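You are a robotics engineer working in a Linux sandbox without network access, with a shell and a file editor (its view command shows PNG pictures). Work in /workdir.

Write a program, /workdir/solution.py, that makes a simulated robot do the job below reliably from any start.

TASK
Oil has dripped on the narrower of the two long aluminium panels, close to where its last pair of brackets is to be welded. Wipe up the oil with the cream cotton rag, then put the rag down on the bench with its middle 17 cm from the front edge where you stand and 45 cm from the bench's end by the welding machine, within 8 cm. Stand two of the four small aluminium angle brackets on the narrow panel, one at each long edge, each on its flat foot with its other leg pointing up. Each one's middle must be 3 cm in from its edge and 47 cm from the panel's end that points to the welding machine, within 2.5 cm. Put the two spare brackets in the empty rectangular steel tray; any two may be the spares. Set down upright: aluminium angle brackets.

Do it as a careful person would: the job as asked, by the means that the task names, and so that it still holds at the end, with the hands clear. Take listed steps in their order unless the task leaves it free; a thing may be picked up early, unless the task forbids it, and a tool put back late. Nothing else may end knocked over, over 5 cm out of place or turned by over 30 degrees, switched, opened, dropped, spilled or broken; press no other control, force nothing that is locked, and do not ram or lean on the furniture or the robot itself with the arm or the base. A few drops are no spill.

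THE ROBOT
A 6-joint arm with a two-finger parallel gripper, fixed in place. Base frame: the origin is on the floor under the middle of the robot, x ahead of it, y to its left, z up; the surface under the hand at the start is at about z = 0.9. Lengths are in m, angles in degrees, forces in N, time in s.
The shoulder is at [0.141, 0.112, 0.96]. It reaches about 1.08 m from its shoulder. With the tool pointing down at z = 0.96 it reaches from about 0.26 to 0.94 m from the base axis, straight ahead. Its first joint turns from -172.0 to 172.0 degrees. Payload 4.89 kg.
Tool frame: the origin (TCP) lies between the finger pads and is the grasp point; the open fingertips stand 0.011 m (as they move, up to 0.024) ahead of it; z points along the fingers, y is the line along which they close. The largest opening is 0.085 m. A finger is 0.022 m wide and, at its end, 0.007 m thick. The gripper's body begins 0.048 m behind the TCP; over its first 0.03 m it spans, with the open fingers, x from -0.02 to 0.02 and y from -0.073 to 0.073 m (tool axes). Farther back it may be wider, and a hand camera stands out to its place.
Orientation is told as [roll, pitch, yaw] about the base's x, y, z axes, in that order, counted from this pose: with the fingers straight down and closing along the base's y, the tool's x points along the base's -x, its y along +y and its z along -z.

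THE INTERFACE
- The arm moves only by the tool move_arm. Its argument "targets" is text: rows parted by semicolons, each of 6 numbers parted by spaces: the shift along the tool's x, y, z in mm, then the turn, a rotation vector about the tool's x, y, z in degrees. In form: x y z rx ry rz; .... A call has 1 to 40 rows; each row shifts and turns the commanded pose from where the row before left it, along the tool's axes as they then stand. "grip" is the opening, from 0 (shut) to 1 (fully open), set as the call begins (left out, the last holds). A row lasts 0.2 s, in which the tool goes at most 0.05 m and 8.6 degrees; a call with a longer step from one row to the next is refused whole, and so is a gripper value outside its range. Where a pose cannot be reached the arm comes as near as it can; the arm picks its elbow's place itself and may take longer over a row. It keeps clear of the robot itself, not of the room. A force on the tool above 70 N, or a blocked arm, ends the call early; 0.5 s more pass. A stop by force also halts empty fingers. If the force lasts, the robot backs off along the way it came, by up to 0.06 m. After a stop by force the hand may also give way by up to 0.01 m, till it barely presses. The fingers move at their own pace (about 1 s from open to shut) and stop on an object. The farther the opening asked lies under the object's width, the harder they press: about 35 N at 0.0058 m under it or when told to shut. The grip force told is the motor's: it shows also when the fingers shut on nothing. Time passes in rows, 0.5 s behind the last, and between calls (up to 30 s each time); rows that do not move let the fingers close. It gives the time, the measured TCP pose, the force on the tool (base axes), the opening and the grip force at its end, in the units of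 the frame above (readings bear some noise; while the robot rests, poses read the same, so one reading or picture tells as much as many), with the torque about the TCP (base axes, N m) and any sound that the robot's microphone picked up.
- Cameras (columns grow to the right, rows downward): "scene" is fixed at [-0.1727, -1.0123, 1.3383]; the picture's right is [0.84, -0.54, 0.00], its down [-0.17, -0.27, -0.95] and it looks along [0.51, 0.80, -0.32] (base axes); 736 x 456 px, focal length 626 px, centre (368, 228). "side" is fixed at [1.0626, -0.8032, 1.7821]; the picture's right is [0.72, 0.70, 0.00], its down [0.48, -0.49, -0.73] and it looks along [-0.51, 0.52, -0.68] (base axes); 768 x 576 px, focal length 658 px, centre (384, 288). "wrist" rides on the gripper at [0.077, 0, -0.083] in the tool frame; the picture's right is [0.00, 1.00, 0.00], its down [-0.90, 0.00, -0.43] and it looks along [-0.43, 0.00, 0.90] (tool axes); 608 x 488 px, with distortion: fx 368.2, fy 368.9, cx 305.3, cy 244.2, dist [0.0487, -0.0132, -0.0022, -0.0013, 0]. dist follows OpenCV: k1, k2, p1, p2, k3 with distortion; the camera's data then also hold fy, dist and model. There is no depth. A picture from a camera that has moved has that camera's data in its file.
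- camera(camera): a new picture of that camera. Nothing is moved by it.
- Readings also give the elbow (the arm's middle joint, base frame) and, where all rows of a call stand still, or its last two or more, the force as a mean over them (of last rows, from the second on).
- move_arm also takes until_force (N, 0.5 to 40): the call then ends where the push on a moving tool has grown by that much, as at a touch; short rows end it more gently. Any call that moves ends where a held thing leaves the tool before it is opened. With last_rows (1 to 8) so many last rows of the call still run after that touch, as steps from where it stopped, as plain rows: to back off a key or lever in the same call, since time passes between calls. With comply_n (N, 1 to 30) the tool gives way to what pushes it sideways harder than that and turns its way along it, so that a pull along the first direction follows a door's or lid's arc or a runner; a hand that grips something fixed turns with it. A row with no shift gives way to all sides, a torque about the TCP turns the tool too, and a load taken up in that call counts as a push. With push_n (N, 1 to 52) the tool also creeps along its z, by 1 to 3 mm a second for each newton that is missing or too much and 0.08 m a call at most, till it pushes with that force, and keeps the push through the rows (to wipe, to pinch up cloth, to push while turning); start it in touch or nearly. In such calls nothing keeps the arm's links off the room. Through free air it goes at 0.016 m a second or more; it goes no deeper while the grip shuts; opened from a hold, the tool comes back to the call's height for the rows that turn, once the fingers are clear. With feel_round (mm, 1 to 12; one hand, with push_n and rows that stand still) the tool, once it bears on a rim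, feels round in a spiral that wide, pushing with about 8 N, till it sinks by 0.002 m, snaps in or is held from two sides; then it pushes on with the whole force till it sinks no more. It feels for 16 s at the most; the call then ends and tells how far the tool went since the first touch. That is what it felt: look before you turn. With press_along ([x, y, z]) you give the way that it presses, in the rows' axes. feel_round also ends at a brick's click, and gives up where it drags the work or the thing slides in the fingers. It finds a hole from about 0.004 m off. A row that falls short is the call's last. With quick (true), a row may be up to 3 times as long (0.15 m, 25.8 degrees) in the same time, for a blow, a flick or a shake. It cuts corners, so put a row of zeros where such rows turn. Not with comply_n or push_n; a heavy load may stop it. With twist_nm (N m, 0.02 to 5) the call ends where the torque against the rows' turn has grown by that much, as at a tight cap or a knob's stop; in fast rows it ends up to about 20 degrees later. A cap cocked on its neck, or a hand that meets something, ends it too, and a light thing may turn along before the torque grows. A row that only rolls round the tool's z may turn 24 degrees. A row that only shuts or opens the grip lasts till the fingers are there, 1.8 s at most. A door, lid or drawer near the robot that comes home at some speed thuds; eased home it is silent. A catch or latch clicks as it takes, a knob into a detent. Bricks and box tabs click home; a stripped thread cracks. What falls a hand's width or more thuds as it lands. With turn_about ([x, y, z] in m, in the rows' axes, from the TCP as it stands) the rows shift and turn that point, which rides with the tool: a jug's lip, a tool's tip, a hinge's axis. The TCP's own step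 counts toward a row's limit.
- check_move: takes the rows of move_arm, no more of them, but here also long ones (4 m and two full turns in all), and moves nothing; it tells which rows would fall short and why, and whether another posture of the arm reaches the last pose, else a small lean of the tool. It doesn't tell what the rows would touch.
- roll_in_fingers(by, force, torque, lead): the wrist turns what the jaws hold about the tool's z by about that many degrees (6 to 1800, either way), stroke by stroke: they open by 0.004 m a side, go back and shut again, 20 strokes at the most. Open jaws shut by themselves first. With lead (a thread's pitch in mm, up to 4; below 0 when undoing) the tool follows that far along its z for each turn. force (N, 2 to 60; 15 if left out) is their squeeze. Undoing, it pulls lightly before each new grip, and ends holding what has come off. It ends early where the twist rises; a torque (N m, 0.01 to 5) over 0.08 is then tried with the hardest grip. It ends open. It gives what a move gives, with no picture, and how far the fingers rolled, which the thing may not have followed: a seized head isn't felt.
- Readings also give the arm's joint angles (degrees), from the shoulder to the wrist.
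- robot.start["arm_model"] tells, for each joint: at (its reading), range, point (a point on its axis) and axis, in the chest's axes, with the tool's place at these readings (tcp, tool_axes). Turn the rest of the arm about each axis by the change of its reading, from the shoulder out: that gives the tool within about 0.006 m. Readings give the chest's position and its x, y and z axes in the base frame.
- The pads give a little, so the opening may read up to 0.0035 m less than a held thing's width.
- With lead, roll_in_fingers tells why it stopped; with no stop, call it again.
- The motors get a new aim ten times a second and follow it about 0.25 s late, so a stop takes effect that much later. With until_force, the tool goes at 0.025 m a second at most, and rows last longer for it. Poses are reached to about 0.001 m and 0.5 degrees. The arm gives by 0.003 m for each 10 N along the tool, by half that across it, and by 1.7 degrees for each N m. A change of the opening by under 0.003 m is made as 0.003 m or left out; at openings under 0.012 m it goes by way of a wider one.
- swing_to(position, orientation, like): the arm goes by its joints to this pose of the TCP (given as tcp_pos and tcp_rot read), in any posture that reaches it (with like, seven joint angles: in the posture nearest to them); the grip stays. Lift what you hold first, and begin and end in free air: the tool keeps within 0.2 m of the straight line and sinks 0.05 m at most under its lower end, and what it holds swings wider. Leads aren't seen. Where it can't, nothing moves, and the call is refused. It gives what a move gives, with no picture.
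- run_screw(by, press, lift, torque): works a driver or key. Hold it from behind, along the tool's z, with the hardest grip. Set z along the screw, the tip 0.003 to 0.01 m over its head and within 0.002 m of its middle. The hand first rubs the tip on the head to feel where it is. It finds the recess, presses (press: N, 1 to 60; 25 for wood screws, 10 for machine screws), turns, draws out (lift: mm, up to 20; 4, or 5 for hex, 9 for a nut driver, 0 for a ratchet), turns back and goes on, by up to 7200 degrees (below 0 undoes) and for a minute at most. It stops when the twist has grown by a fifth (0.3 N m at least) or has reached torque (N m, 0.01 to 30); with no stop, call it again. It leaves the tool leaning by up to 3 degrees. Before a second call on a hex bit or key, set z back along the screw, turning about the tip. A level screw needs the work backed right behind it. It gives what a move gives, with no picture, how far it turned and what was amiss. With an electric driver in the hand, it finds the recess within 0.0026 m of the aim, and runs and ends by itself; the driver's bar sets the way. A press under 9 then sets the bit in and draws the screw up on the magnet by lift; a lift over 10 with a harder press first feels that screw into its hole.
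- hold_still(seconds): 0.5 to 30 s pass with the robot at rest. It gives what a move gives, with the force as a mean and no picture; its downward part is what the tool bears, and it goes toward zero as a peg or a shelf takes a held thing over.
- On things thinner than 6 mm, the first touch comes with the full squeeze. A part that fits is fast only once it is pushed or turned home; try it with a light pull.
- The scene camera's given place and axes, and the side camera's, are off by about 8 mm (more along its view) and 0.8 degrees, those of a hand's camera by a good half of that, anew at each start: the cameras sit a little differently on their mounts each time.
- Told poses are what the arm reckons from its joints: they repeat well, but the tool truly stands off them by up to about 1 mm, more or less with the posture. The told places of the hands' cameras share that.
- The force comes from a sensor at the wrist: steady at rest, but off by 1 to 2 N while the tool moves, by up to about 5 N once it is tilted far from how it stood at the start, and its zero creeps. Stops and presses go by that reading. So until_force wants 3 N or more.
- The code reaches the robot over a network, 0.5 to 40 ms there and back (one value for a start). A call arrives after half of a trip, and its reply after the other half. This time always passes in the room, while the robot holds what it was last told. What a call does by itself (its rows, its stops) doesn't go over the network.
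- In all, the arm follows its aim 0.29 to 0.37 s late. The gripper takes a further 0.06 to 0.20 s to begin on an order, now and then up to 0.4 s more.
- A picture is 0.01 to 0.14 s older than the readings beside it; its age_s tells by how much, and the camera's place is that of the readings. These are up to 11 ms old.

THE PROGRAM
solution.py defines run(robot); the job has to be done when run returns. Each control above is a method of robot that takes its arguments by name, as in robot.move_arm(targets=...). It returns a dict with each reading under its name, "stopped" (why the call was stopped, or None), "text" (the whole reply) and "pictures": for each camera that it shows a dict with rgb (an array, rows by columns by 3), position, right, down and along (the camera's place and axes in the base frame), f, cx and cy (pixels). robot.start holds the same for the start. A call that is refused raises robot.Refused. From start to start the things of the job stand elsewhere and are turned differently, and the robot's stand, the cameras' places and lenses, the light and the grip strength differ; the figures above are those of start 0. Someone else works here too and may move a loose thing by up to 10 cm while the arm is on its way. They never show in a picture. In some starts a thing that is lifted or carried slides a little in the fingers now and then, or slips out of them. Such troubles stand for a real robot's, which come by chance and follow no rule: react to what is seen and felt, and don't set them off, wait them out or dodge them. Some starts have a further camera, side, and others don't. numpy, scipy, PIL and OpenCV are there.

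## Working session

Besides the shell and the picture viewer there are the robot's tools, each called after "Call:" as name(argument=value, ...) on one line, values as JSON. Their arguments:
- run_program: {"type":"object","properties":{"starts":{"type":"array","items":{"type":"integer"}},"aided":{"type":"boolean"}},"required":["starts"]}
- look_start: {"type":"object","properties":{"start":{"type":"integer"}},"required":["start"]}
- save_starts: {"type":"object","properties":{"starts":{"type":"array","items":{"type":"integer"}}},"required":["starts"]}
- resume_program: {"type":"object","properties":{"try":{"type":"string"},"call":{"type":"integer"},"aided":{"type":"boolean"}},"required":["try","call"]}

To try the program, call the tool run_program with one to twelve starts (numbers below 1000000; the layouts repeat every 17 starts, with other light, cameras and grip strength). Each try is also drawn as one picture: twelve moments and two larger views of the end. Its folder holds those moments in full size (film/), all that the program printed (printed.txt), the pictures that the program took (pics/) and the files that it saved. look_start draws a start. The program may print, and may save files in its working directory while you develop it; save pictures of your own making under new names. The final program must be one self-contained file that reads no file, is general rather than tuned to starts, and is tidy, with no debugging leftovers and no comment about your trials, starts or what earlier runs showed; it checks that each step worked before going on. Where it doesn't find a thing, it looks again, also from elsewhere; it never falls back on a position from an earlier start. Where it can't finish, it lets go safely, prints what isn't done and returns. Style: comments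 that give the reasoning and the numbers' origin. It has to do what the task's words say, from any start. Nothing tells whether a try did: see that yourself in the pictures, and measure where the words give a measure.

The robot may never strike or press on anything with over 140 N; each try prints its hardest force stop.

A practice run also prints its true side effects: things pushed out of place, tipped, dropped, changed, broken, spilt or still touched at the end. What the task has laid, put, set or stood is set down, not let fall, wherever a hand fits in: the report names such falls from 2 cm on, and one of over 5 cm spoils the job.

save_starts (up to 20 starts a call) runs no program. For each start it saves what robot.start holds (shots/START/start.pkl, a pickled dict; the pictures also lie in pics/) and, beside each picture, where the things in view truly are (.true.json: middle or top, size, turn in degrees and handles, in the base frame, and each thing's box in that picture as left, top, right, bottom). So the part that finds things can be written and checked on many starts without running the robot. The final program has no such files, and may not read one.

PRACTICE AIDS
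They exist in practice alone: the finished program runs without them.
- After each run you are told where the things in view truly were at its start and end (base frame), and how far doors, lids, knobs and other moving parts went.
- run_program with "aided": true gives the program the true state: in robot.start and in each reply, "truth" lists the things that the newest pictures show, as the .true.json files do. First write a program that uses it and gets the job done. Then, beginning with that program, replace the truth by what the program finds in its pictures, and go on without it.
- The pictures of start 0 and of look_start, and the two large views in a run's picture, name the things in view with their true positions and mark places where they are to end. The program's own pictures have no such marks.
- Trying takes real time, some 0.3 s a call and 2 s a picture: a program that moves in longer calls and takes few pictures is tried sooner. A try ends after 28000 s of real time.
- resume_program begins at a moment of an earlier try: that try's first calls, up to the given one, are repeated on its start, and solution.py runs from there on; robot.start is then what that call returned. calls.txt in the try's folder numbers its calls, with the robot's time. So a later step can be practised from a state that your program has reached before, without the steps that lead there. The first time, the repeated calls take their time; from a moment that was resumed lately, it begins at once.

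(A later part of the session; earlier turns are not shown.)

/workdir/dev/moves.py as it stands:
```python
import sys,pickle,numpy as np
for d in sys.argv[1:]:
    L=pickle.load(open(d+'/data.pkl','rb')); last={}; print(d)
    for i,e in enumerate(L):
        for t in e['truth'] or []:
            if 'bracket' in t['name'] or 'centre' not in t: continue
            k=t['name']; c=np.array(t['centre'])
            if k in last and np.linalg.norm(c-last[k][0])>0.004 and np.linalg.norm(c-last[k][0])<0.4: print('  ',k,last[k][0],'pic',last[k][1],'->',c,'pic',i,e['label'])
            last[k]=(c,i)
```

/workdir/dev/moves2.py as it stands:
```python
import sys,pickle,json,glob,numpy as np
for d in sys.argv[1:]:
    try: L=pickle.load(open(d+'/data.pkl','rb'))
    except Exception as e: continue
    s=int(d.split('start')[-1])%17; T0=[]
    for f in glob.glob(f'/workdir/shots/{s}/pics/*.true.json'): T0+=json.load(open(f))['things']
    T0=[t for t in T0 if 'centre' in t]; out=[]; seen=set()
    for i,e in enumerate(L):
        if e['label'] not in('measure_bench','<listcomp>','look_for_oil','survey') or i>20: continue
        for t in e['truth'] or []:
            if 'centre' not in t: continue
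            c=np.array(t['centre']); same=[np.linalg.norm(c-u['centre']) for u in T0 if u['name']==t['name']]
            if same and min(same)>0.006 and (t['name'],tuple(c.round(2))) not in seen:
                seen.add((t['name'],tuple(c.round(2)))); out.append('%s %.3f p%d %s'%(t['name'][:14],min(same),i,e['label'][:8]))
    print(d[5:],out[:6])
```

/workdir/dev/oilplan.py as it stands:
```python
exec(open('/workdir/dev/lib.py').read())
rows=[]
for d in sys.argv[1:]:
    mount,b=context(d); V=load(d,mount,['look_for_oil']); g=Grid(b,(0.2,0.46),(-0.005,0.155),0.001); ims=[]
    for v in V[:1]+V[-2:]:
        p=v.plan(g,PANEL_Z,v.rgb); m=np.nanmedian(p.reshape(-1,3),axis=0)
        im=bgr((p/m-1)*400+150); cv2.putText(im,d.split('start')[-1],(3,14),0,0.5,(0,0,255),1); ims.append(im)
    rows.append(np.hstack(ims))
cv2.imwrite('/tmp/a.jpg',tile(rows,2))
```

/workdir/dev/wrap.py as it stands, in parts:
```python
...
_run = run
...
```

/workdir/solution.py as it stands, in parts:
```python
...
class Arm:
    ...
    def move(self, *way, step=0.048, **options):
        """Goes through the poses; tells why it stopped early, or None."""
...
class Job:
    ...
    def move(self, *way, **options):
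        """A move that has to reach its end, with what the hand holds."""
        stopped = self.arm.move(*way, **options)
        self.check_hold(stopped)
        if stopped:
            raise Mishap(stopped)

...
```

Call:
run_program(starts=[34,35,36,37,38,39,40,41,42,43,47,50], aided=true)

```text
start 34: the program ran to its end; ended at 254 s after 221 calls; force stops 0; side effects: none; picture: runs/020_start34/film.png
truly, at the start (base frame, m): cotton rag middle [0.306, -0.377, 0.901], its own corners [[0.221, -0.242, 0.901], [0.171, -0.454, 0.901], [0.384, -0.506, 0.901], [0.435, -0.294, 0.901]], 100% lying open; front strip on the welding bench top [0.339, -0.297, 0.9], turned -135.0 degrees; aluminium bracket middle [0.697, -0.021, 0.913], turned -135.0 degrees; narrow aluminium panel middle [1.494, 0.444, 0.913], turned -135.0 degrees; aluminium bracket middle [0.597, -0.107, 0.913], turned -155.0 degrees; aluminium bracket middle [0.552, 0.016, 0.913], turned 154.0 degrees; steel tray top [0.851, 0.068, 0.903], turned 31.0 degrees; aluminium bracket middle [0.494, -0.177, 0.913], turned -119.0 degrees
truly, at the end (base frame, m): cotton rag middle [0.161, -0.513, 0.913], its own corners [[0.177, -0.435, 0.91], [0.105, -0.498, 0.901], [0.24, -0.541, 0.901], [0.182, -0.516, 0.902]], 32% lying open; front strip on the welding bench top [0.339, -0.297, 0.9], turned -135.0 degrees; aluminium bracket middle [0.795, -0.317, 0.938], turned -135.0 degrees; narrow aluminium panel middle [1.494, 0.444, 0.913], turned -135.0 degrees; aluminium bracket middle [0.733, -0.254, 0.938], turned -135.0 degrees; aluminium bracket middle [0.882, 0.086, 0.917], turned 121.0 degrees; steel tray top [0.851, 0.068, 0.903], turned 31.0 degrees; aluminium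 bracket middle [0.825, 0.055, 0.917], turned -59.0 degrees; scouring pad middle [0.347, -0.672, 0.905], turned -50.0 degrees
The job is done.
real 953

start 35: the program ran to its end; ended at 238 s after 205 calls; force stops 0; side effects: none; picture: runs/020_start35/film.png
truly, at the start (base frame, m): cotton rag middle [0.306, -0.377, 0.901], its own corners [[0.221, -0.242, 0.901], [0.171, -0.454, 0.901], [0.384, -0.506, 0.901], [0.435, -0.294, 0.901]], 100% lying open; front strip on the welding bench top [0.339, -0.297, 0.9], turned -135.0 degrees; aluminium bracket middle [0.665, -0.139, 0.913], turned -135.0 degrees; narrow aluminium panel middle [1.494, 0.444, 0.913], turned -135.0 degrees; aluminium bracket middle [0.511, -0.109, 0.913], turned -155.0 degrees; aluminium bracket middle [0.555, 0.011, 0.913], turned -40.0 degrees; steel tray top [0.687, 0.079, 0.903], turned 126.0 degrees; aluminium bracket middle [0.453, -0.061, 0.913], turned 118.0 degrees; steel tray middle [0.687, 0.079, 0.915], turned 126.0 degrees
truly, at the end (base frame, m): cotton rag middle [0.174, -0.508, 0.914], its own corners [[0.211, -0.442, 0.901], [0.134, -0.472, 0.901], [0.227, -0.526, 0.903], [0.201, -0.526, 0.902]], 24% lying open; front strip on the welding bench top [0.339, -0.297, 0.9], turned -135.0 degrees; aluminium bracket middle [0.796, -0.315, 0.938], turned -135.0 degrees; narrow aluminium panel middle [1.494, 0.444, 0.913], turned -135.0 degrees; aluminium bracket middle [0.735, -0.253, 0.938], turned -135.0 degrees; aluminium bracket middle [0.707, 0.052, 0.917], turned 35.0 degrees; steel tray top [0.687, 0.079, 0.903], turned 126.0 degrees; aluminium bracket middle [0.67, 0.105, 0.917], turned -145.0 degrees; scouring pad middle [0.346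, -0.672, 0.905], turned -50.0 degrees; laser goggles middle [0.078, -0.912, 0.937], turned -105.0 degrees
truly, parts that move: degreaser spray bottle trigger turns from 0 (shut) to 20 (open) degrees: -0 at the start, -0 to -0 on the way, -0 at the end
The job is done.
real 913

start 36: the program ran to its end; ended at 241 s after 207 calls; force stops 0; side effects: none; picture: runs/020_start36/film.png
truly, at the start (base frame, m): cotton rag middle [0.306, -0.377, 0.901], its own corners [[0.221, -0.242, 0.901], [0.171, -0.454, 0.901], [0.384, -0.506, 0.901], [0.435, -0.294, 0.901]], 100% lying open; front strip on the welding bench top [0.339, -0.297, 0.9], turned -135.0 degrees; aluminium bracket middle [0.689, -0.075, 0.913], turned -135.0 degrees; narrow aluminium panel middle [1.494, 0.444, 0.913], turned -135.0 degrees; aluminium bracket middle [0.576, -0.143, 0.913], turned -155.0 degrees; aluminium bracket middle [0.623, -0.027, 0.913], turned 48.0 degrees; steel tray top [0.735, 0.145, 0.903], turned -85.0 degrees; aluminium bracket middle [0.423, -0.151, 0.913], turned -160.0 degrees; scouring pad middle [0.347, -0.672, 0.905], turned -50.0 degrees; scriber middle [0.754, -0.588, 0.929], turned -65.0 degrees
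truly, at the end (base frame, m): cotton rag middle [0.16, -0.526, 0.91], its own corners [[0.21, -0.469, 0.901], [0.138, -0.486, 0.901], [0.174, -0.569, 0.901], [0.192, -0.506, 0.903]], 29% lying open; front strip on the welding bench top [0.339, -0.297, 0.9], turned -135.0 degrees; aluminium bracket middle [0.796, -0.317, 0.938], turned -135.0 degrees; narrow aluminium panel middle [1.494, 0.444, 0.913], turned -135.0 degrees; aluminium bracket middle [0.734, -0.254, 0.938], turned -135.0 degrees; aluminium bracket middle [0.731, 0.18, 0.917], turned 5.0 degrees; steel tray top [0.735, 0.145, 0.903], turned -85.0 degrees; aluminium bracket middle [0.737, 0.115, 0.917], turned -175.0 degrees; scouring pad middle [0.347, -0.672, 0.905], turned -50.0 degrees; laser goggles middle [0.078, -0.912, 0.937], turned -105.0 degrees
truly, parts that move: degreaser spray bottle trigger turns from 0 (shut) to 20 (open) degrees: -0 at the start, -0 to -0 on the way, -0 at the end
The job is done.
real 905

start 37: the program ran to its end; ended at 247 s after 205 calls; force stops 0; side effects: none; picture: runs/020_start37/film.png
truly, at the start (base frame, m): cotton rag middle [0.306, -0.377, 0.901], its own corners [[0.221, -0.242, 0.901], [0.171, -0.454, 0.901], [0.384, -0.506, 0.901], [0.435, -0.294, 0.901]], 100% lying open; front strip on the welding bench top [0.339, -0.297, 0.9], turned -135.0 degrees; aluminium bracket middle [0.693, -0.108, 0.913], turned -135.0 degrees; narrow aluminium panel middle [1.494, 0.444, 0.913], turned -135.0 degrees; aluminium bracket middle [0.618, -0.193, 0.913], turned -155.0 degrees; aluminium bracket middle [0.517, 0.048, 0.913], turned 15.0 degrees; steel tray top [0.741, 0.151, 0.903], turned 28.0 degrees; aluminium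 bracket middle [0.499, -0.167, 0.913], turned 61.0 degrees; scriber middle [0.754, -0.588, 0.929], turned -65.0 degrees; scouring pad middle [0.347, -0.672, 0.905], turned -50.0 degrees
truly, at the end (base frame, m): cotton rag middle [0.163, -0.512, 0.914], its own corners [[0.168, -0.437, 0.903], [0.141, -0.499, 0.905], [0.188, -0.565, 0.903], [0.208, -0.493, 0.902]], 27% lying open; front strip on the welding bench top [0.339, -0.297, 0.9], turned -135.0 degrees; aluminium bracket middle [0.797, -0.315, 0.938], turned -135.0 degrees; narrow aluminium panel middle [1.494, 0.444, 0.913], turned -135.0 degrees; aluminium bracket middle [0.735, -0.253, 0.938], turned -135.0 degrees; aluminium bracket middle [0.771, 0.166, 0.917], turned -63.0 degrees; steel tray top [0.741, 0.151, 0.903], turned 28.0 degrees; aluminium bracket middle [0.712, 0.137, 0.917], turned 117.0 degrees; scouring pad middle [0.347, -0.672, 0.905], turned -50.0 degrees; laser goggles middle [0.078, -0.912, 0.937], turned -105.0 degrees
truly, parts that move: degreaser spray bottle trigger turns from 0 (shut) to 20 (open) degrees: -0 at the start, -0 to -0 on the way, -0 at the end
The job is done.
real 908

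start 38: the program ran to its end; ended at 241 s after 208 calls; force stops 0; side effects: none; picture: runs/020_start38/film.png
truly, at the start (base frame, m): cotton rag middle [0.27, -0.342, 0.901], its own corners [[0.186, -0.207, 0.901], [0.135, -0.419, 0.901], [0.349, -0.471, 0.901], [0.4, -0.259, 0.901]], 100% lying open; front strip on the welding bench top [0.304, -0.262, 0.9], turned -135.0 degrees; aluminium bracket middle [0.649, -0.079, 0.913], turned -135.0 degrees; narrow aluminium panel middle [1.458, 0.479, 0.913], turned -135.0 degrees; aluminium bracket middle [0.532, -0.163, 0.913], turned -155.0 degrees; aluminium bracket middle [0.508, -0.013, 0.913], turned 52.0 degrees; steel tray top [0.663, 0.118, 0.903], turned 142.0 degrees; aluminium bracket middle [0.454, -0.227, 0.913], turned 11.0 degrees; steel tray middle [0.663, 0.118, 0.915], turned 142.0 degrees
truly, at the end (base frame, m): cotton rag middle [0.116, -0.481, 0.912], its own corners [[0.139, -0.422, 0.902], [0.093, -0.441, 0.902], [0.16, -0.487, 0.901], [0.149, -0.486, 0.902]], 28% lying open; front strip on the welding bench top [0.304, -0.262, 0.9], turned -135.0 degrees; aluminium bracket middle [0.761, -0.279, 0.938], turned -135.0 degrees; narrow aluminium panel middle [1.458, 0.479, 0.913], turned -135.0 degrees; aluminium bracket middle [0.7, -0.218, 0.938], turned -135.0 degrees; aluminium bracket middle [0.693, 0.096, 0.917], turned 53.0 degrees; steel tray top [0.663, 0.118, 0.903], turned 142.0 degrees; aluminium bracket middle [0.641, 0.136, 0.917], turned 53.0 degrees; scouring pad middle [0.311, -0.636, 0.905], turned -50.0 degrees; laser goggles middle [0.043, -0.877, 0.937], turned -105.0 degrees
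The job is done.
real 888

start 39: the program ran to its end; ended at 252 s after 205 calls; force stops 0; side effects: none; picture: runs/020_start39/film.png
truly, at the start (base frame, m): cotton rag middle [0.306, -0.377, 0.901], its own corners [[0.221, -0.242, 0.901], [0.171, -0.454, 0.901], [0.384, -0.506, 0.901], [0.435, -0.294, 0.901]], 100% lying open; front strip on the welding bench top [0.339, -0.297, 0.9], turned -135.0 degrees; aluminium bracket middle [0.613, -0.058, 0.913], turned -135.0 degrees; narrow aluminium panel middle [1.494, 0.444, 0.913], turned -135.0 degrees; aluminium bracket middle [0.516, -0.088, 0.913], turned -155.0 degrees; aluminium bracket middle [0.545, -0.018, 0.913], turned -97.0 degrees; steel tray top [0.8, 0.118, 0.903], turned 167.0 degrees; aluminium bracket middle [0.436, -0.087, 0.913], turned 130.0 degrees; steel tray middle [0.8, 0.118, 0.915], turned 167.0 degrees
truly, at the end (base frame, m): cotton rag middle [0.161, -0.517, 0.912], its own corners [[0.191, -0.451, 0.901], [0.141, -0.487, 0.901], [0.213, -0.588, 0.902], [0.187, -0.498, 0.903]], 27% lying open; front strip on the welding bench top [0.339, -0.297, 0.9], turned -135.0 degrees; aluminium bracket middle [0.796, -0.313, 0.938], turned -135.0 degrees; narrow aluminium panel middle [1.494, 0.444, 0.913], turned -135.0 degrees; aluminium bracket middle [0.734, -0.251, 0.938], turned -135.0 degrees; aluminium bracket middle [0.835, 0.11, 0.917], turned 77.0 degrees; steel tray top [0.8, 0.118, 0.903], turned 167.0 degrees; aluminium bracket middle [0.77, 0.125, 0.917], turned -103.0 degrees; scouring pad middle [0.347, -0.672, 0.905], turned -50.0 degrees; laser goggles middle [0.078, -0.912, 0.937], turned -105.0 degrees
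The job is done.
real 975

start 40: the program ran to its end; ended at 256 s after 235 calls; force stops 0; side effects: none; picture: runs/020_start40/film.png
truly, at the start (base frame, m): cotton rag middle [0.377, -0.377, 0.901], its own corners [[0.292, -0.242, 0.901], [0.241, -0.454, 0.901], [0.455, -0.506, 0.901], [0.506, -0.294, 0.901]], 100% lying open; front strip on the welding bench top [0.41, -0.297, 0.9], turned -135.0 degrees; aluminium bracket middle [0.765, -0.069, 0.913], turned -135.0 degrees; narrow aluminium panel middle [1.564, 0.444, 0.913], turned -135.0 degrees; aluminium bracket middle [0.637, -0.185, 0.913], turned -155.0 degrees; aluminium bracket middle [0.587, -0.062, 0.913], turned 31.0 degrees; steel tray top [0.924, 0.076, 0.903], turned 31.0 degrees; aluminium bracket middle [0.473, -0.104, 0.913], turned -138.0 degrees; steel tray middle [0.924, 0.076, 0.915], turned 31.0 degrees
truly, at the end (base frame, m): cotton rag middle [0.23, -0.526, 0.911], its own corners [[0.269, -0.463, 0.917], [0.22, -0.482, 0.901], [0.241, -0.544, 0.901], [0.269, -0.503, 0.902]], 26% lying open; front strip on the welding bench top [0.41, -0.297, 0.9], turned -135.0 degrees; aluminium bracket middle [0.866, -0.316, 0.938], turned -135.0 degrees; narrow aluminium panel middle [1.564, 0.444, 0.913], turned -135.0 degrees; aluminium bracket middle [0.805, -0.253, 0.938], turned -135.0 degrees; aluminium bracket middle [0.899, 0.061, 0.917], turned -59.0 degrees; steel tray top [0.924, 0.076, 0.903], turned 31.0 degrees; aluminium bracket middle [0.945, 0.11, 0.917], turned 121.0 degrees; scouring pad middle [0.417, -0.672, 0.905], turned -50.0 degrees; laser goggles middle [0.149, -0.912, 0.937], turned -105.0 degrees
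The job is done.
real 944

start 41: the program ran to its end; ended at 248 s after 211 calls; force stops 0; side effects: none; picture: runs/020_start41/film.png
truly, at the start (base frame, m): cotton rag middle [0.306, -0.448, 0.901], its own corners [[0.221, -0.313, 0.901], [0.171, -0.525, 0.901], [0.384, -0.577, 0.901], [0.435, -0.365, 0.901]], 100% lying open; front strip on the welding bench top [0.339, -0.368, 0.9], turned -135.0 degrees; aluminium bracket middle [0.683, -0.196, 0.913], turned -135.0 degrees; narrow aluminium panel middle [1.494, 0.373, 0.913], turned -135.0 degrees; aluminium bracket middle [0.545, -0.247, 0.913], turned -155.0 degrees; aluminium bracket middle [0.596, -0.172, 0.913], turned 15.0 degrees; steel tray top [0.718, 0.075, 0.903], turned 3.0 degrees; aluminium bracket middle [0.392, -0.211, 0.913], turned -27.0 degrees; steel tray middle [0.718, 0.075, 0.915], turned 3.0 degrees
truly, at the end (base frame, m): cotton rag middle [0.15, -0.598, 0.912], its own corners [[0.175, -0.539, 0.901], [0.129, -0.564, 0.903], [0.21, -0.606, 0.901], [0.18, -0.594, 0.901]], 27% lying open; front strip on the welding bench top [0.339, -0.368, 0.9], turned -135.0 degrees; aluminium bracket middle [0.797, -0.385, 0.938], turned 45.0 degrees; narrow aluminium panel middle [1.494, 0.373, 0.913], turned -135.0 degrees; aluminium bracket middle [0.735, -0.324, 0.938], turned 45.0 degrees; aluminium bracket middle [0.755, 0.078, 0.917], turned -87.0 degrees; steel tray top [0.718, 0.075, 0.903], turned 3.0 degrees; aluminium bracket middle [0.688, 0.077, 0.917], turned -87.0 degrees; scouring pad middle [0.347, -0.742, 0.905], turned -50.0 degrees; laser goggles middle [0.078, -0.983, 0.937], turned -105.0 degrees
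The job is done.
real 894

start 42: the program ran to its end; ended at 241 s after 222 calls; force stops 0; side effects: none; picture: runs/020_start42/film.png
truly, at the start (base frame, m): cotton rag middle [0.377, -0.377, 0.901], its own corners [[0.292, -0.242, 0.901], [0.241, -0.454, 0.901], [0.455, -0.506, 0.901], [0.506, -0.294, 0.901]], 100% lying open; front strip on the welding bench top [0.41, -0.297, 0.9], turned -135.0 degrees; aluminium bracket middle [0.652, -0.077, 0.913], turned -135.0 degrees; narrow aluminium panel middle [1.564, 0.444, 0.913], turned -135.0 degrees; aluminium bracket middle [0.614, -0.177, 0.913], turned -155.0 degrees; aluminium bracket middle [0.598, -0.066, 0.913], turned -137.0 degrees; steel tray top [0.828, 0.09, 0.903], turned 126.0 degrees; aluminium bracket middle [0.525, -0.054, 0.913], turned 50.0 degrees; steel tray middle [0.828, 0.09, 0.915], turned 126.0 degrees
truly, at the end (base frame, m): cotton rag middle [0.22, -0.529, 0.911], its own corners [[0.237, -0.428, 0.912], [0.194, -0.513, 0.901], [0.277, -0.565, 0.901], [0.252, -0.512, 0.902]], 30% lying open; front strip on the welding bench top [0.41, -0.297, 0.9], turned -135.0 degrees; aluminium bracket middle [0.866, -0.314, 0.938], turned -135.0 degrees; narrow aluminium panel middle [1.564, 0.444, 0.913], turned -135.0 degrees; aluminium bracket middle [0.804, -0.253, 0.938], turned -135.0 degrees; aluminium bracket middle [0.847, 0.062, 0.917], turned -145.0 degrees; steel tray top [0.828, 0.09, 0.903], turned 126.0 degrees; aluminium bracket middle [0.81, 0.116, 0.917], turned 37.0 degrees; scouring pad middle [0.417, -0.672, 0.905], turned -50.0 degrees; laser goggles middle [0.149, -0.912, 0.937], turned -105.0 degrees
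The job is done.
real 909

start 43: the program ran to its end; ended at 252 s after 204 calls; force stops 0; side effects: none; picture: runs/020_start43/film.png
truly, at the start (base frame, m): cotton rag middle [0.27, -0.342, 0.901], its own corners [[0.186, -0.207, 0.901], [0.135, -0.419, 0.901], [0.349, -0.471, 0.901], [0.4, -0.259, 0.901]], 100% lying open; front strip on the welding bench top [0.304, -0.262, 0.9], turned -135.0 degrees; aluminium bracket middle [0.601, -0.015, 0.913], turned -135.0 degrees; narrow aluminium panel middle [1.458, 0.479, 0.913], turned -135.0 degrees; aluminium bracket middle [0.524, -0.126, 0.913], turned -155.0 degrees; aluminium bracket middle [0.494, 0.025, 0.913], turned 69.0 degrees; steel tray top [0.717, 0.212, 0.903], turned -83.0 degrees; aluminium bracket middle [0.319, -0.065, 0.913], turned -138.0 degrees; scriber middle [0.719, -0.552, 0.929], turned -65.0 degrees
truly, at the end (base frame, m): cotton rag middle [0.117, -0.485, 0.915], its own corners [[0.117, -0.409, 0.901], [0.092, -0.457, 0.903], [0.174, -0.496, 0.902], [0.16, -0.492, 0.901]], 24% lying open; front strip on the welding bench top [0.304, -0.262, 0.9], turned -135.0 degrees; aluminium bracket middle [0.761, -0.279, 0.938], turned -135.0 degrees; narrow aluminium panel middle [1.458, 0.479, 0.913], turned -135.0 degrees; aluminium bracket middle [0.698, -0.218, 0.938], turned -135.0 degrees; aluminium bracket middle [0.712, 0.247, 0.917], turned 7.0 degrees; steel tray top [0.717, 0.212, 0.903], turned -83.0 degrees; aluminium bracket middle [0.721, 0.181, 0.917], turned -173.0 degrees; scouring pad middle [0.311, -0.636, 0.905], turned -50.0 degrees; laser goggles middle [0.043, -0.877, 0.937], turned -105.0 degrees
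truly, parts that move: degreaser spray bottle trigger turns from 0 (shut) to 20 (open) degrees: -0 at the start, -0 to -0 on the way, -0 at the end
The job is done.
real 905

start 47: the program ran to its end; ended at 329 s after 282 calls; force stops 0; side effects: none; picture: runs/020_start47/film.png
truly, at the start (base frame, m): cotton rag middle [0.306, -0.306, 0.901], its own corners [[0.221, -0.171, 0.901], [0.171, -0.384, 0.901], [0.384, -0.436, 0.901], [0.435, -0.224, 0.901]], 100% lying open; front strip on the welding bench top [0.339, -0.226, 0.9], turned -135.0 degrees; aluminium bracket middle [0.636, -0.004, 0.913], turned -135.0 degrees; narrow aluminium panel middle [1.494, 0.515, 0.913], turned -135.0 degrees; aluminium bracket middle [0.531, -0.083, 0.913], turned -155.0 degrees; aluminium bracket middle [0.478, 0.08, 0.913], turned -76.0 degrees; steel tray top [0.791, 0.096, 0.903], turned 20.0 degrees; aluminium bracket middle [0.472, -0.117, 0.913], turned 148.0 degrees
truly, at the end (base frame, m): cotton rag middle [0.151, -0.456, 0.911], its own corners [[0.157, -0.399, 0.901], [0.13, -0.427, 0.901], [0.228, -0.461, 0.901], [0.18, -0.455, 0.901]], 28% lying open; front strip on the welding bench top [0.339, -0.226, 0.9], turned -135.0 degrees; aluminium bracket middle [0.795, -0.244, 0.938], turned -135.0 degrees; narrow aluminium panel middle [1.494, 0.515, 0.913], turned -135.0 degrees; aluminium bracket middle [0.734, -0.182, 0.938], turned -135.0 degrees; aluminium bracket middle [0.824, 0.111, 0.917], turned -69.0 degrees; steel tray top [0.791, 0.096, 0.903], turned 20.0 degrees; aluminium bracket middle [0.765, 0.083, 0.917], turned 111.0 degrees; scouring pad middle [0.347, -0.601, 0.905], turned -50.0 degrees; laser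 goggles middle [0.078, -0.841, 0.937], turned -105.0 degrees
truly, parts that move: degreaser spray bottle trigger turns from 0 (shut) to 20 (open) degrees: -0 at the start, -0 to -0 on the way, -0 at the end
Looking for the brackets again: the fingers have lost their hold.
The job is done.
real 1036

start 50: the program ran to its end; ended at 236 s after 205 calls; force stops 0; side effects: none; picture: runs/020_start50/film.png
truly, at the start (base frame, m): cotton rag middle [0.27, -0.342, 0.901], its own corners [[0.186, -0.207, 0.901], [0.135, -0.419, 0.901], [0.349, -0.471, 0.901], [0.4, -0.259, 0.901]], 100% lying open; front strip on the welding bench top [0.304, -0.262, 0.9], turned -135.0 degrees; aluminium bracket middle [0.623, -0.05, 0.913], turned -135.0 degrees; narrow aluminium panel middle [1.458, 0.479, 0.913], turned -135.0 degrees; aluminium bracket middle [0.554, -0.147, 0.913], turned -155.0 degrees; aluminium bracket middle [0.486, 0.005, 0.913], turned 95.0 degrees; steel tray top [0.775, 0.116, 0.903], turned -177.0 degrees; aluminium bracket middle [0.403, -0.102, 0.913], turned 125.0 degrees; scouring pad middle [0.311, -0.636, 0.905], turned -50.0 degrees
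truly, at the end (base frame, m): cotton rag middle [0.112, -0.484, 0.912], its own corners [[0.123, -0.394, 0.901], [0.1, -0.441, 0.902], [0.179, -0.491, 0.901], [0.147, -0.499, 0.901]], 27% lying open; front strip on the welding bench top [0.304, -0.262, 0.9], turned -135.0 degrees; aluminium bracket middle [0.761, -0.279, 0.938], turned -135.0 degrees; narrow aluminium panel middle [1.458, 0.479, 0.913], turned -135.0 degrees; aluminium bracket middle [0.7, -0.217, 0.938], turned -135.0 degrees; aluminium bracket middle [0.812, 0.121, 0.917], turned 93.0 degrees; steel tray top [0.775, 0.116, 0.903], turned -177.0 degrees; aluminium bracket middle [0.744, 0.116, 0.917], turned 93.0 degrees; scouring pad middle [0.311, -0.636, 0.905], turned -50.0 degrees
The job is done.
real 871
```

```bash
cd /workdir; python dev/oilplan.py runs/020_*; cp /tmp/a.jpg pics/e.jpg; python dev/moves.py runs/020_* | grep -v "cotton rag\|^runs" | head; python dev/moves2.py runs/020_* | grep -v "\['cotton rag 0.[12][0-9]* p1[56] look_for'\]"; for d in runs/020_*; do echo -n "${d:9} "; grep -c "<< wipe" $d/log.txt | tr '\n' ' '; grep -c " PIC " $d/log.txt | tr '\n' ' ';  grep -c "measure None" $d/log.txt | tr '\n' ' '; grep "push_n': 8" $d/log.txt | grep -o "MOVE [0-9]*\|F \[[^]]*\] gap [0-9.]*" | tr '\n' ' '; echo; done
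```

```text
start34 1 51 0 MOVE 40 F [-2.1, 2.4, 9.1] gap 0.0024 MOVE 34 F [1.4, -2.1, 8.2] gap 0.0024 
start35 1 47 0 MOVE 40 F [-1.9, 1.7, 8.5] gap 0.0023 MOVE 34 F [2.3, -1.9, 7.2] gap 0.0023 
start36 1 47 0 MOVE 40 F [-2.4, 2.4, 8.6] gap 0.002 MOVE 34 F [1.6, -1.4, 7.7] gap 0.002 
start37 1 47 0 MOVE 40 F [-2.0, 1.9, 9.6] gap 0.0023 MOVE 34 F [2.0, -2.0, 8.5] gap 0.0023 
start38 1 49 0 MOVE 40 F [-2.1, 1.8, 7.8] gap 0.0024 MOVE 34 F [1.9, -1.9, 7.7] gap 0.0024 
start39 1 47 0 MOVE 40 F [-2.3, 2.0, 8.6] gap 0.002 MOVE 34 F [2.0, -1.9, 8.5] gap 0.002 
start40 1 49 0 MOVE 40 F [-2.2, 1.8, 8.1] gap 0.0019 MOVE 34 F [2.0, -1.9, 7.5] gap 0.0019 
start41 1 47 0 MOVE 40 F [-1.0, 1.7, 7.8] gap 0.0021 MOVE 34 F [2.2, -2.1, 6.7] gap 0.0021 
start42 1 47 0 MOVE 40 F [-2.0, 2.0, 7.8] gap 0.0025 MOVE 34 F [1.7, -1.2, 7.2] gap 0.0025 
start43 1 47 0 MOVE 40 F [-2.2, 2.4, 9.9] gap 0.0022 MOVE 34 F [2.0, -1.9, 6.1] gap 0.0022 
start47 1 64 0 MOVE 40 F [-1.8, 1.4, 7.2] gap 0.0023 MOVE 34 F [1.3, -0.8, 7.1] gap 0.0023 
start50 1 48 0 MOVE 40 F [-2.5, 1.3, 8.6] gap 0.0021 MOVE 34 F [1.6, -1.8, 7.2] gap 0.0021 
```

View /workdir/pics/e.jpg

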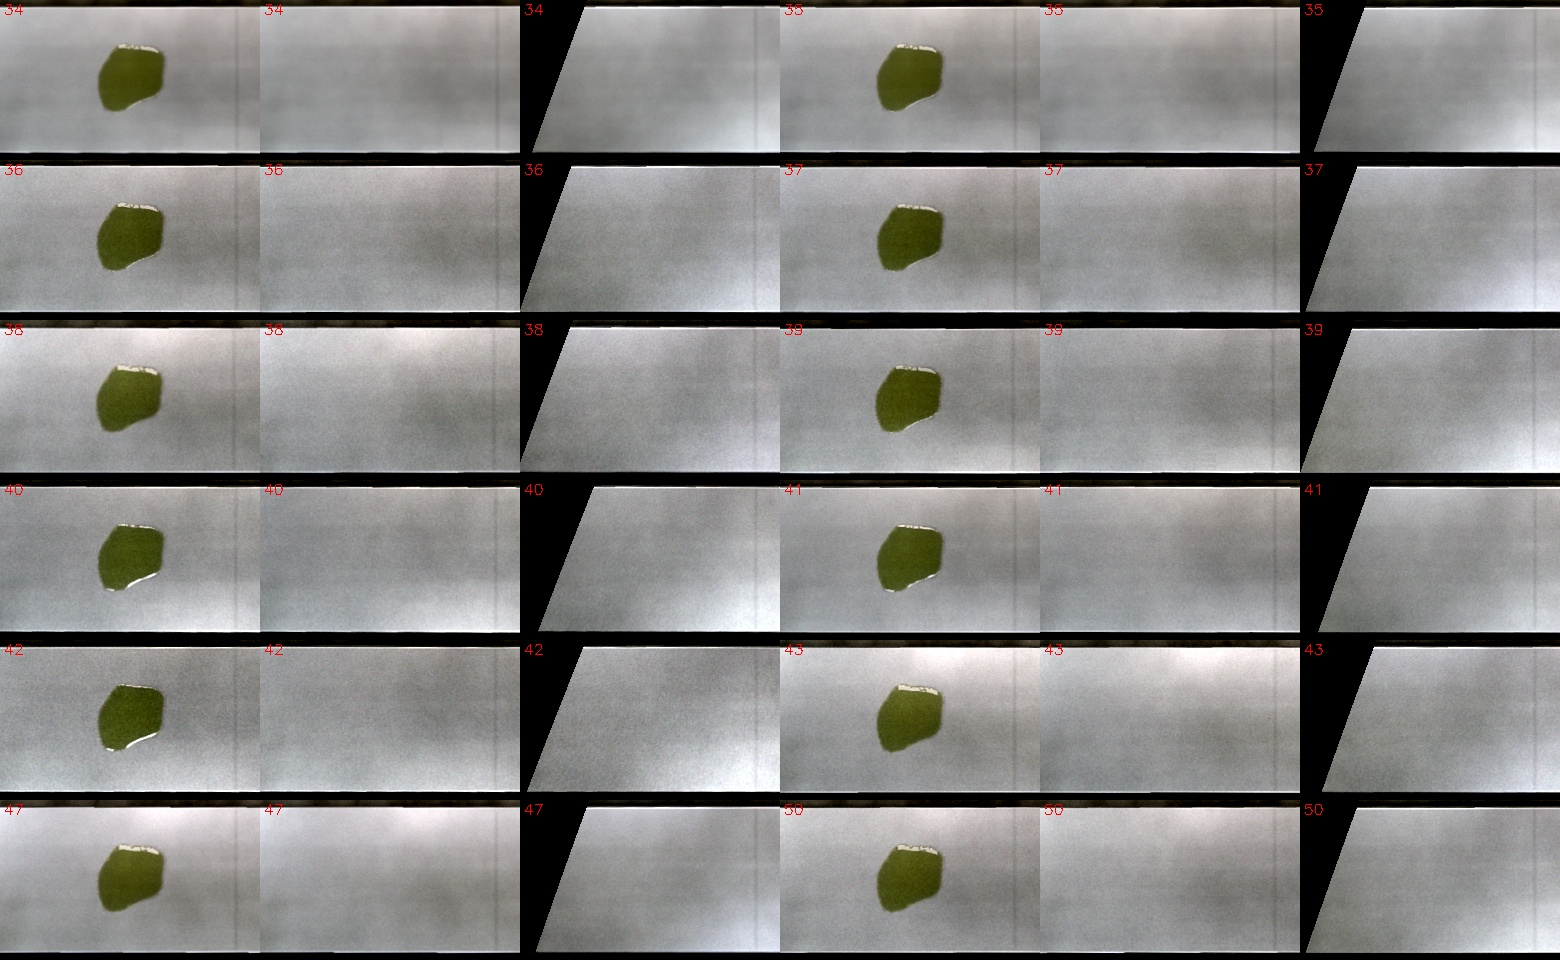

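```bash
cd /workdir; cat > dev/x_trouble.py <<'E'

def experiment(robot):
    xs = {round(t['centre'][0] * 1000) for t in robot.start['truth'] if 'bracket' in t['name']}
    table = {697: ('out', .45), 665: ('out', .7), 689: ('wipe', .5), 693: ('back', .45), 649: ('back', .65), 613: ('pinch', (.09, 0)),
             765: ('pinch', (-.07, .07)), 683: ('pinch', (0, -.1)), 652: ('out', .1), 601: ('tray', .065), 636: ('grasp', .012), 623: ('pinch', (.07, .07))}
    kind, amount = [table[x] for x in xs if x in table][0]; print(kind, amount)
    state = dict(drop=None, lowered=0, once=True, grasps=0); move = robot.move_arm
    def move_arm(**k):
        rows = k['targets'].split(';')
        if state['drop'] is None or len(rows) < 6: return move(**k)
        n = max(int(len(rows) * state['drop']), 1); state['drop'] = None
        move(**{**k, 'targets': ';'.join(rows[:n])}); move(targets='0 0 0 0 0 0', grip=0.25)
        if kind == 'wipe': move(targets='0 0 -45 0 0 0')
        r = dict(move(targets='0 0 0 0 0 0', grip=0)); r['stopped'] = 'the held thing left the tool'; return r
    robot.move_arm = move_arm
    lower, take, spot, grasp = Job.lower_rag, Job.take_rag, Job.tray_spot, Job.grasp
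    def lower_rag(self, point):
        state['lowered'] += 1
        if (kind, state['lowered']) in (('out', 1), ('back', 2)): state['drop'] = amount
        lower(self, point)
        if (kind, state['lowered']) == ('wipe', 1): state['drop'] = amount
    def take_rag(self):
        if kind == 'pinch' and state.pop('once', 0): self.rag[1] = self.rag[1] + np.r_[np.array(amount) @ self.bench.axes, 0]
        take(self)
    def tray_spot(self, b):
        s, f = spot(self, b)
        if kind == 'tray' and state.pop('once', 0):
            side = self.tray.axes[1] * -np.sign(self.tray.axes[1] @ self.bench.axes[0]); s = s + np.r_[amount * side, 0]
        return s, f
    def grasp_(self, tip, axes, *a):
        state['grasps'] += 1
        if kind == 'grasp' and state['grasps'] in (1, 3, 5): tip = tip + amount * (state['grasps'] - 2) * axes[:, 1]
        return grasp(self, tip, axes, *a)
    Job.lower_rag, Job.take_rag, Job.tray_spot, Job.grasp = lower_rag, take_rag, tray_spot, grasp_
    _run(robot)
E
cat src/*.py dev/x_trouble.py dev/wrap.py > solution.py; python -c "import ast;ast.parse(open('solution.py').read())"
```

```text
(no output)
```

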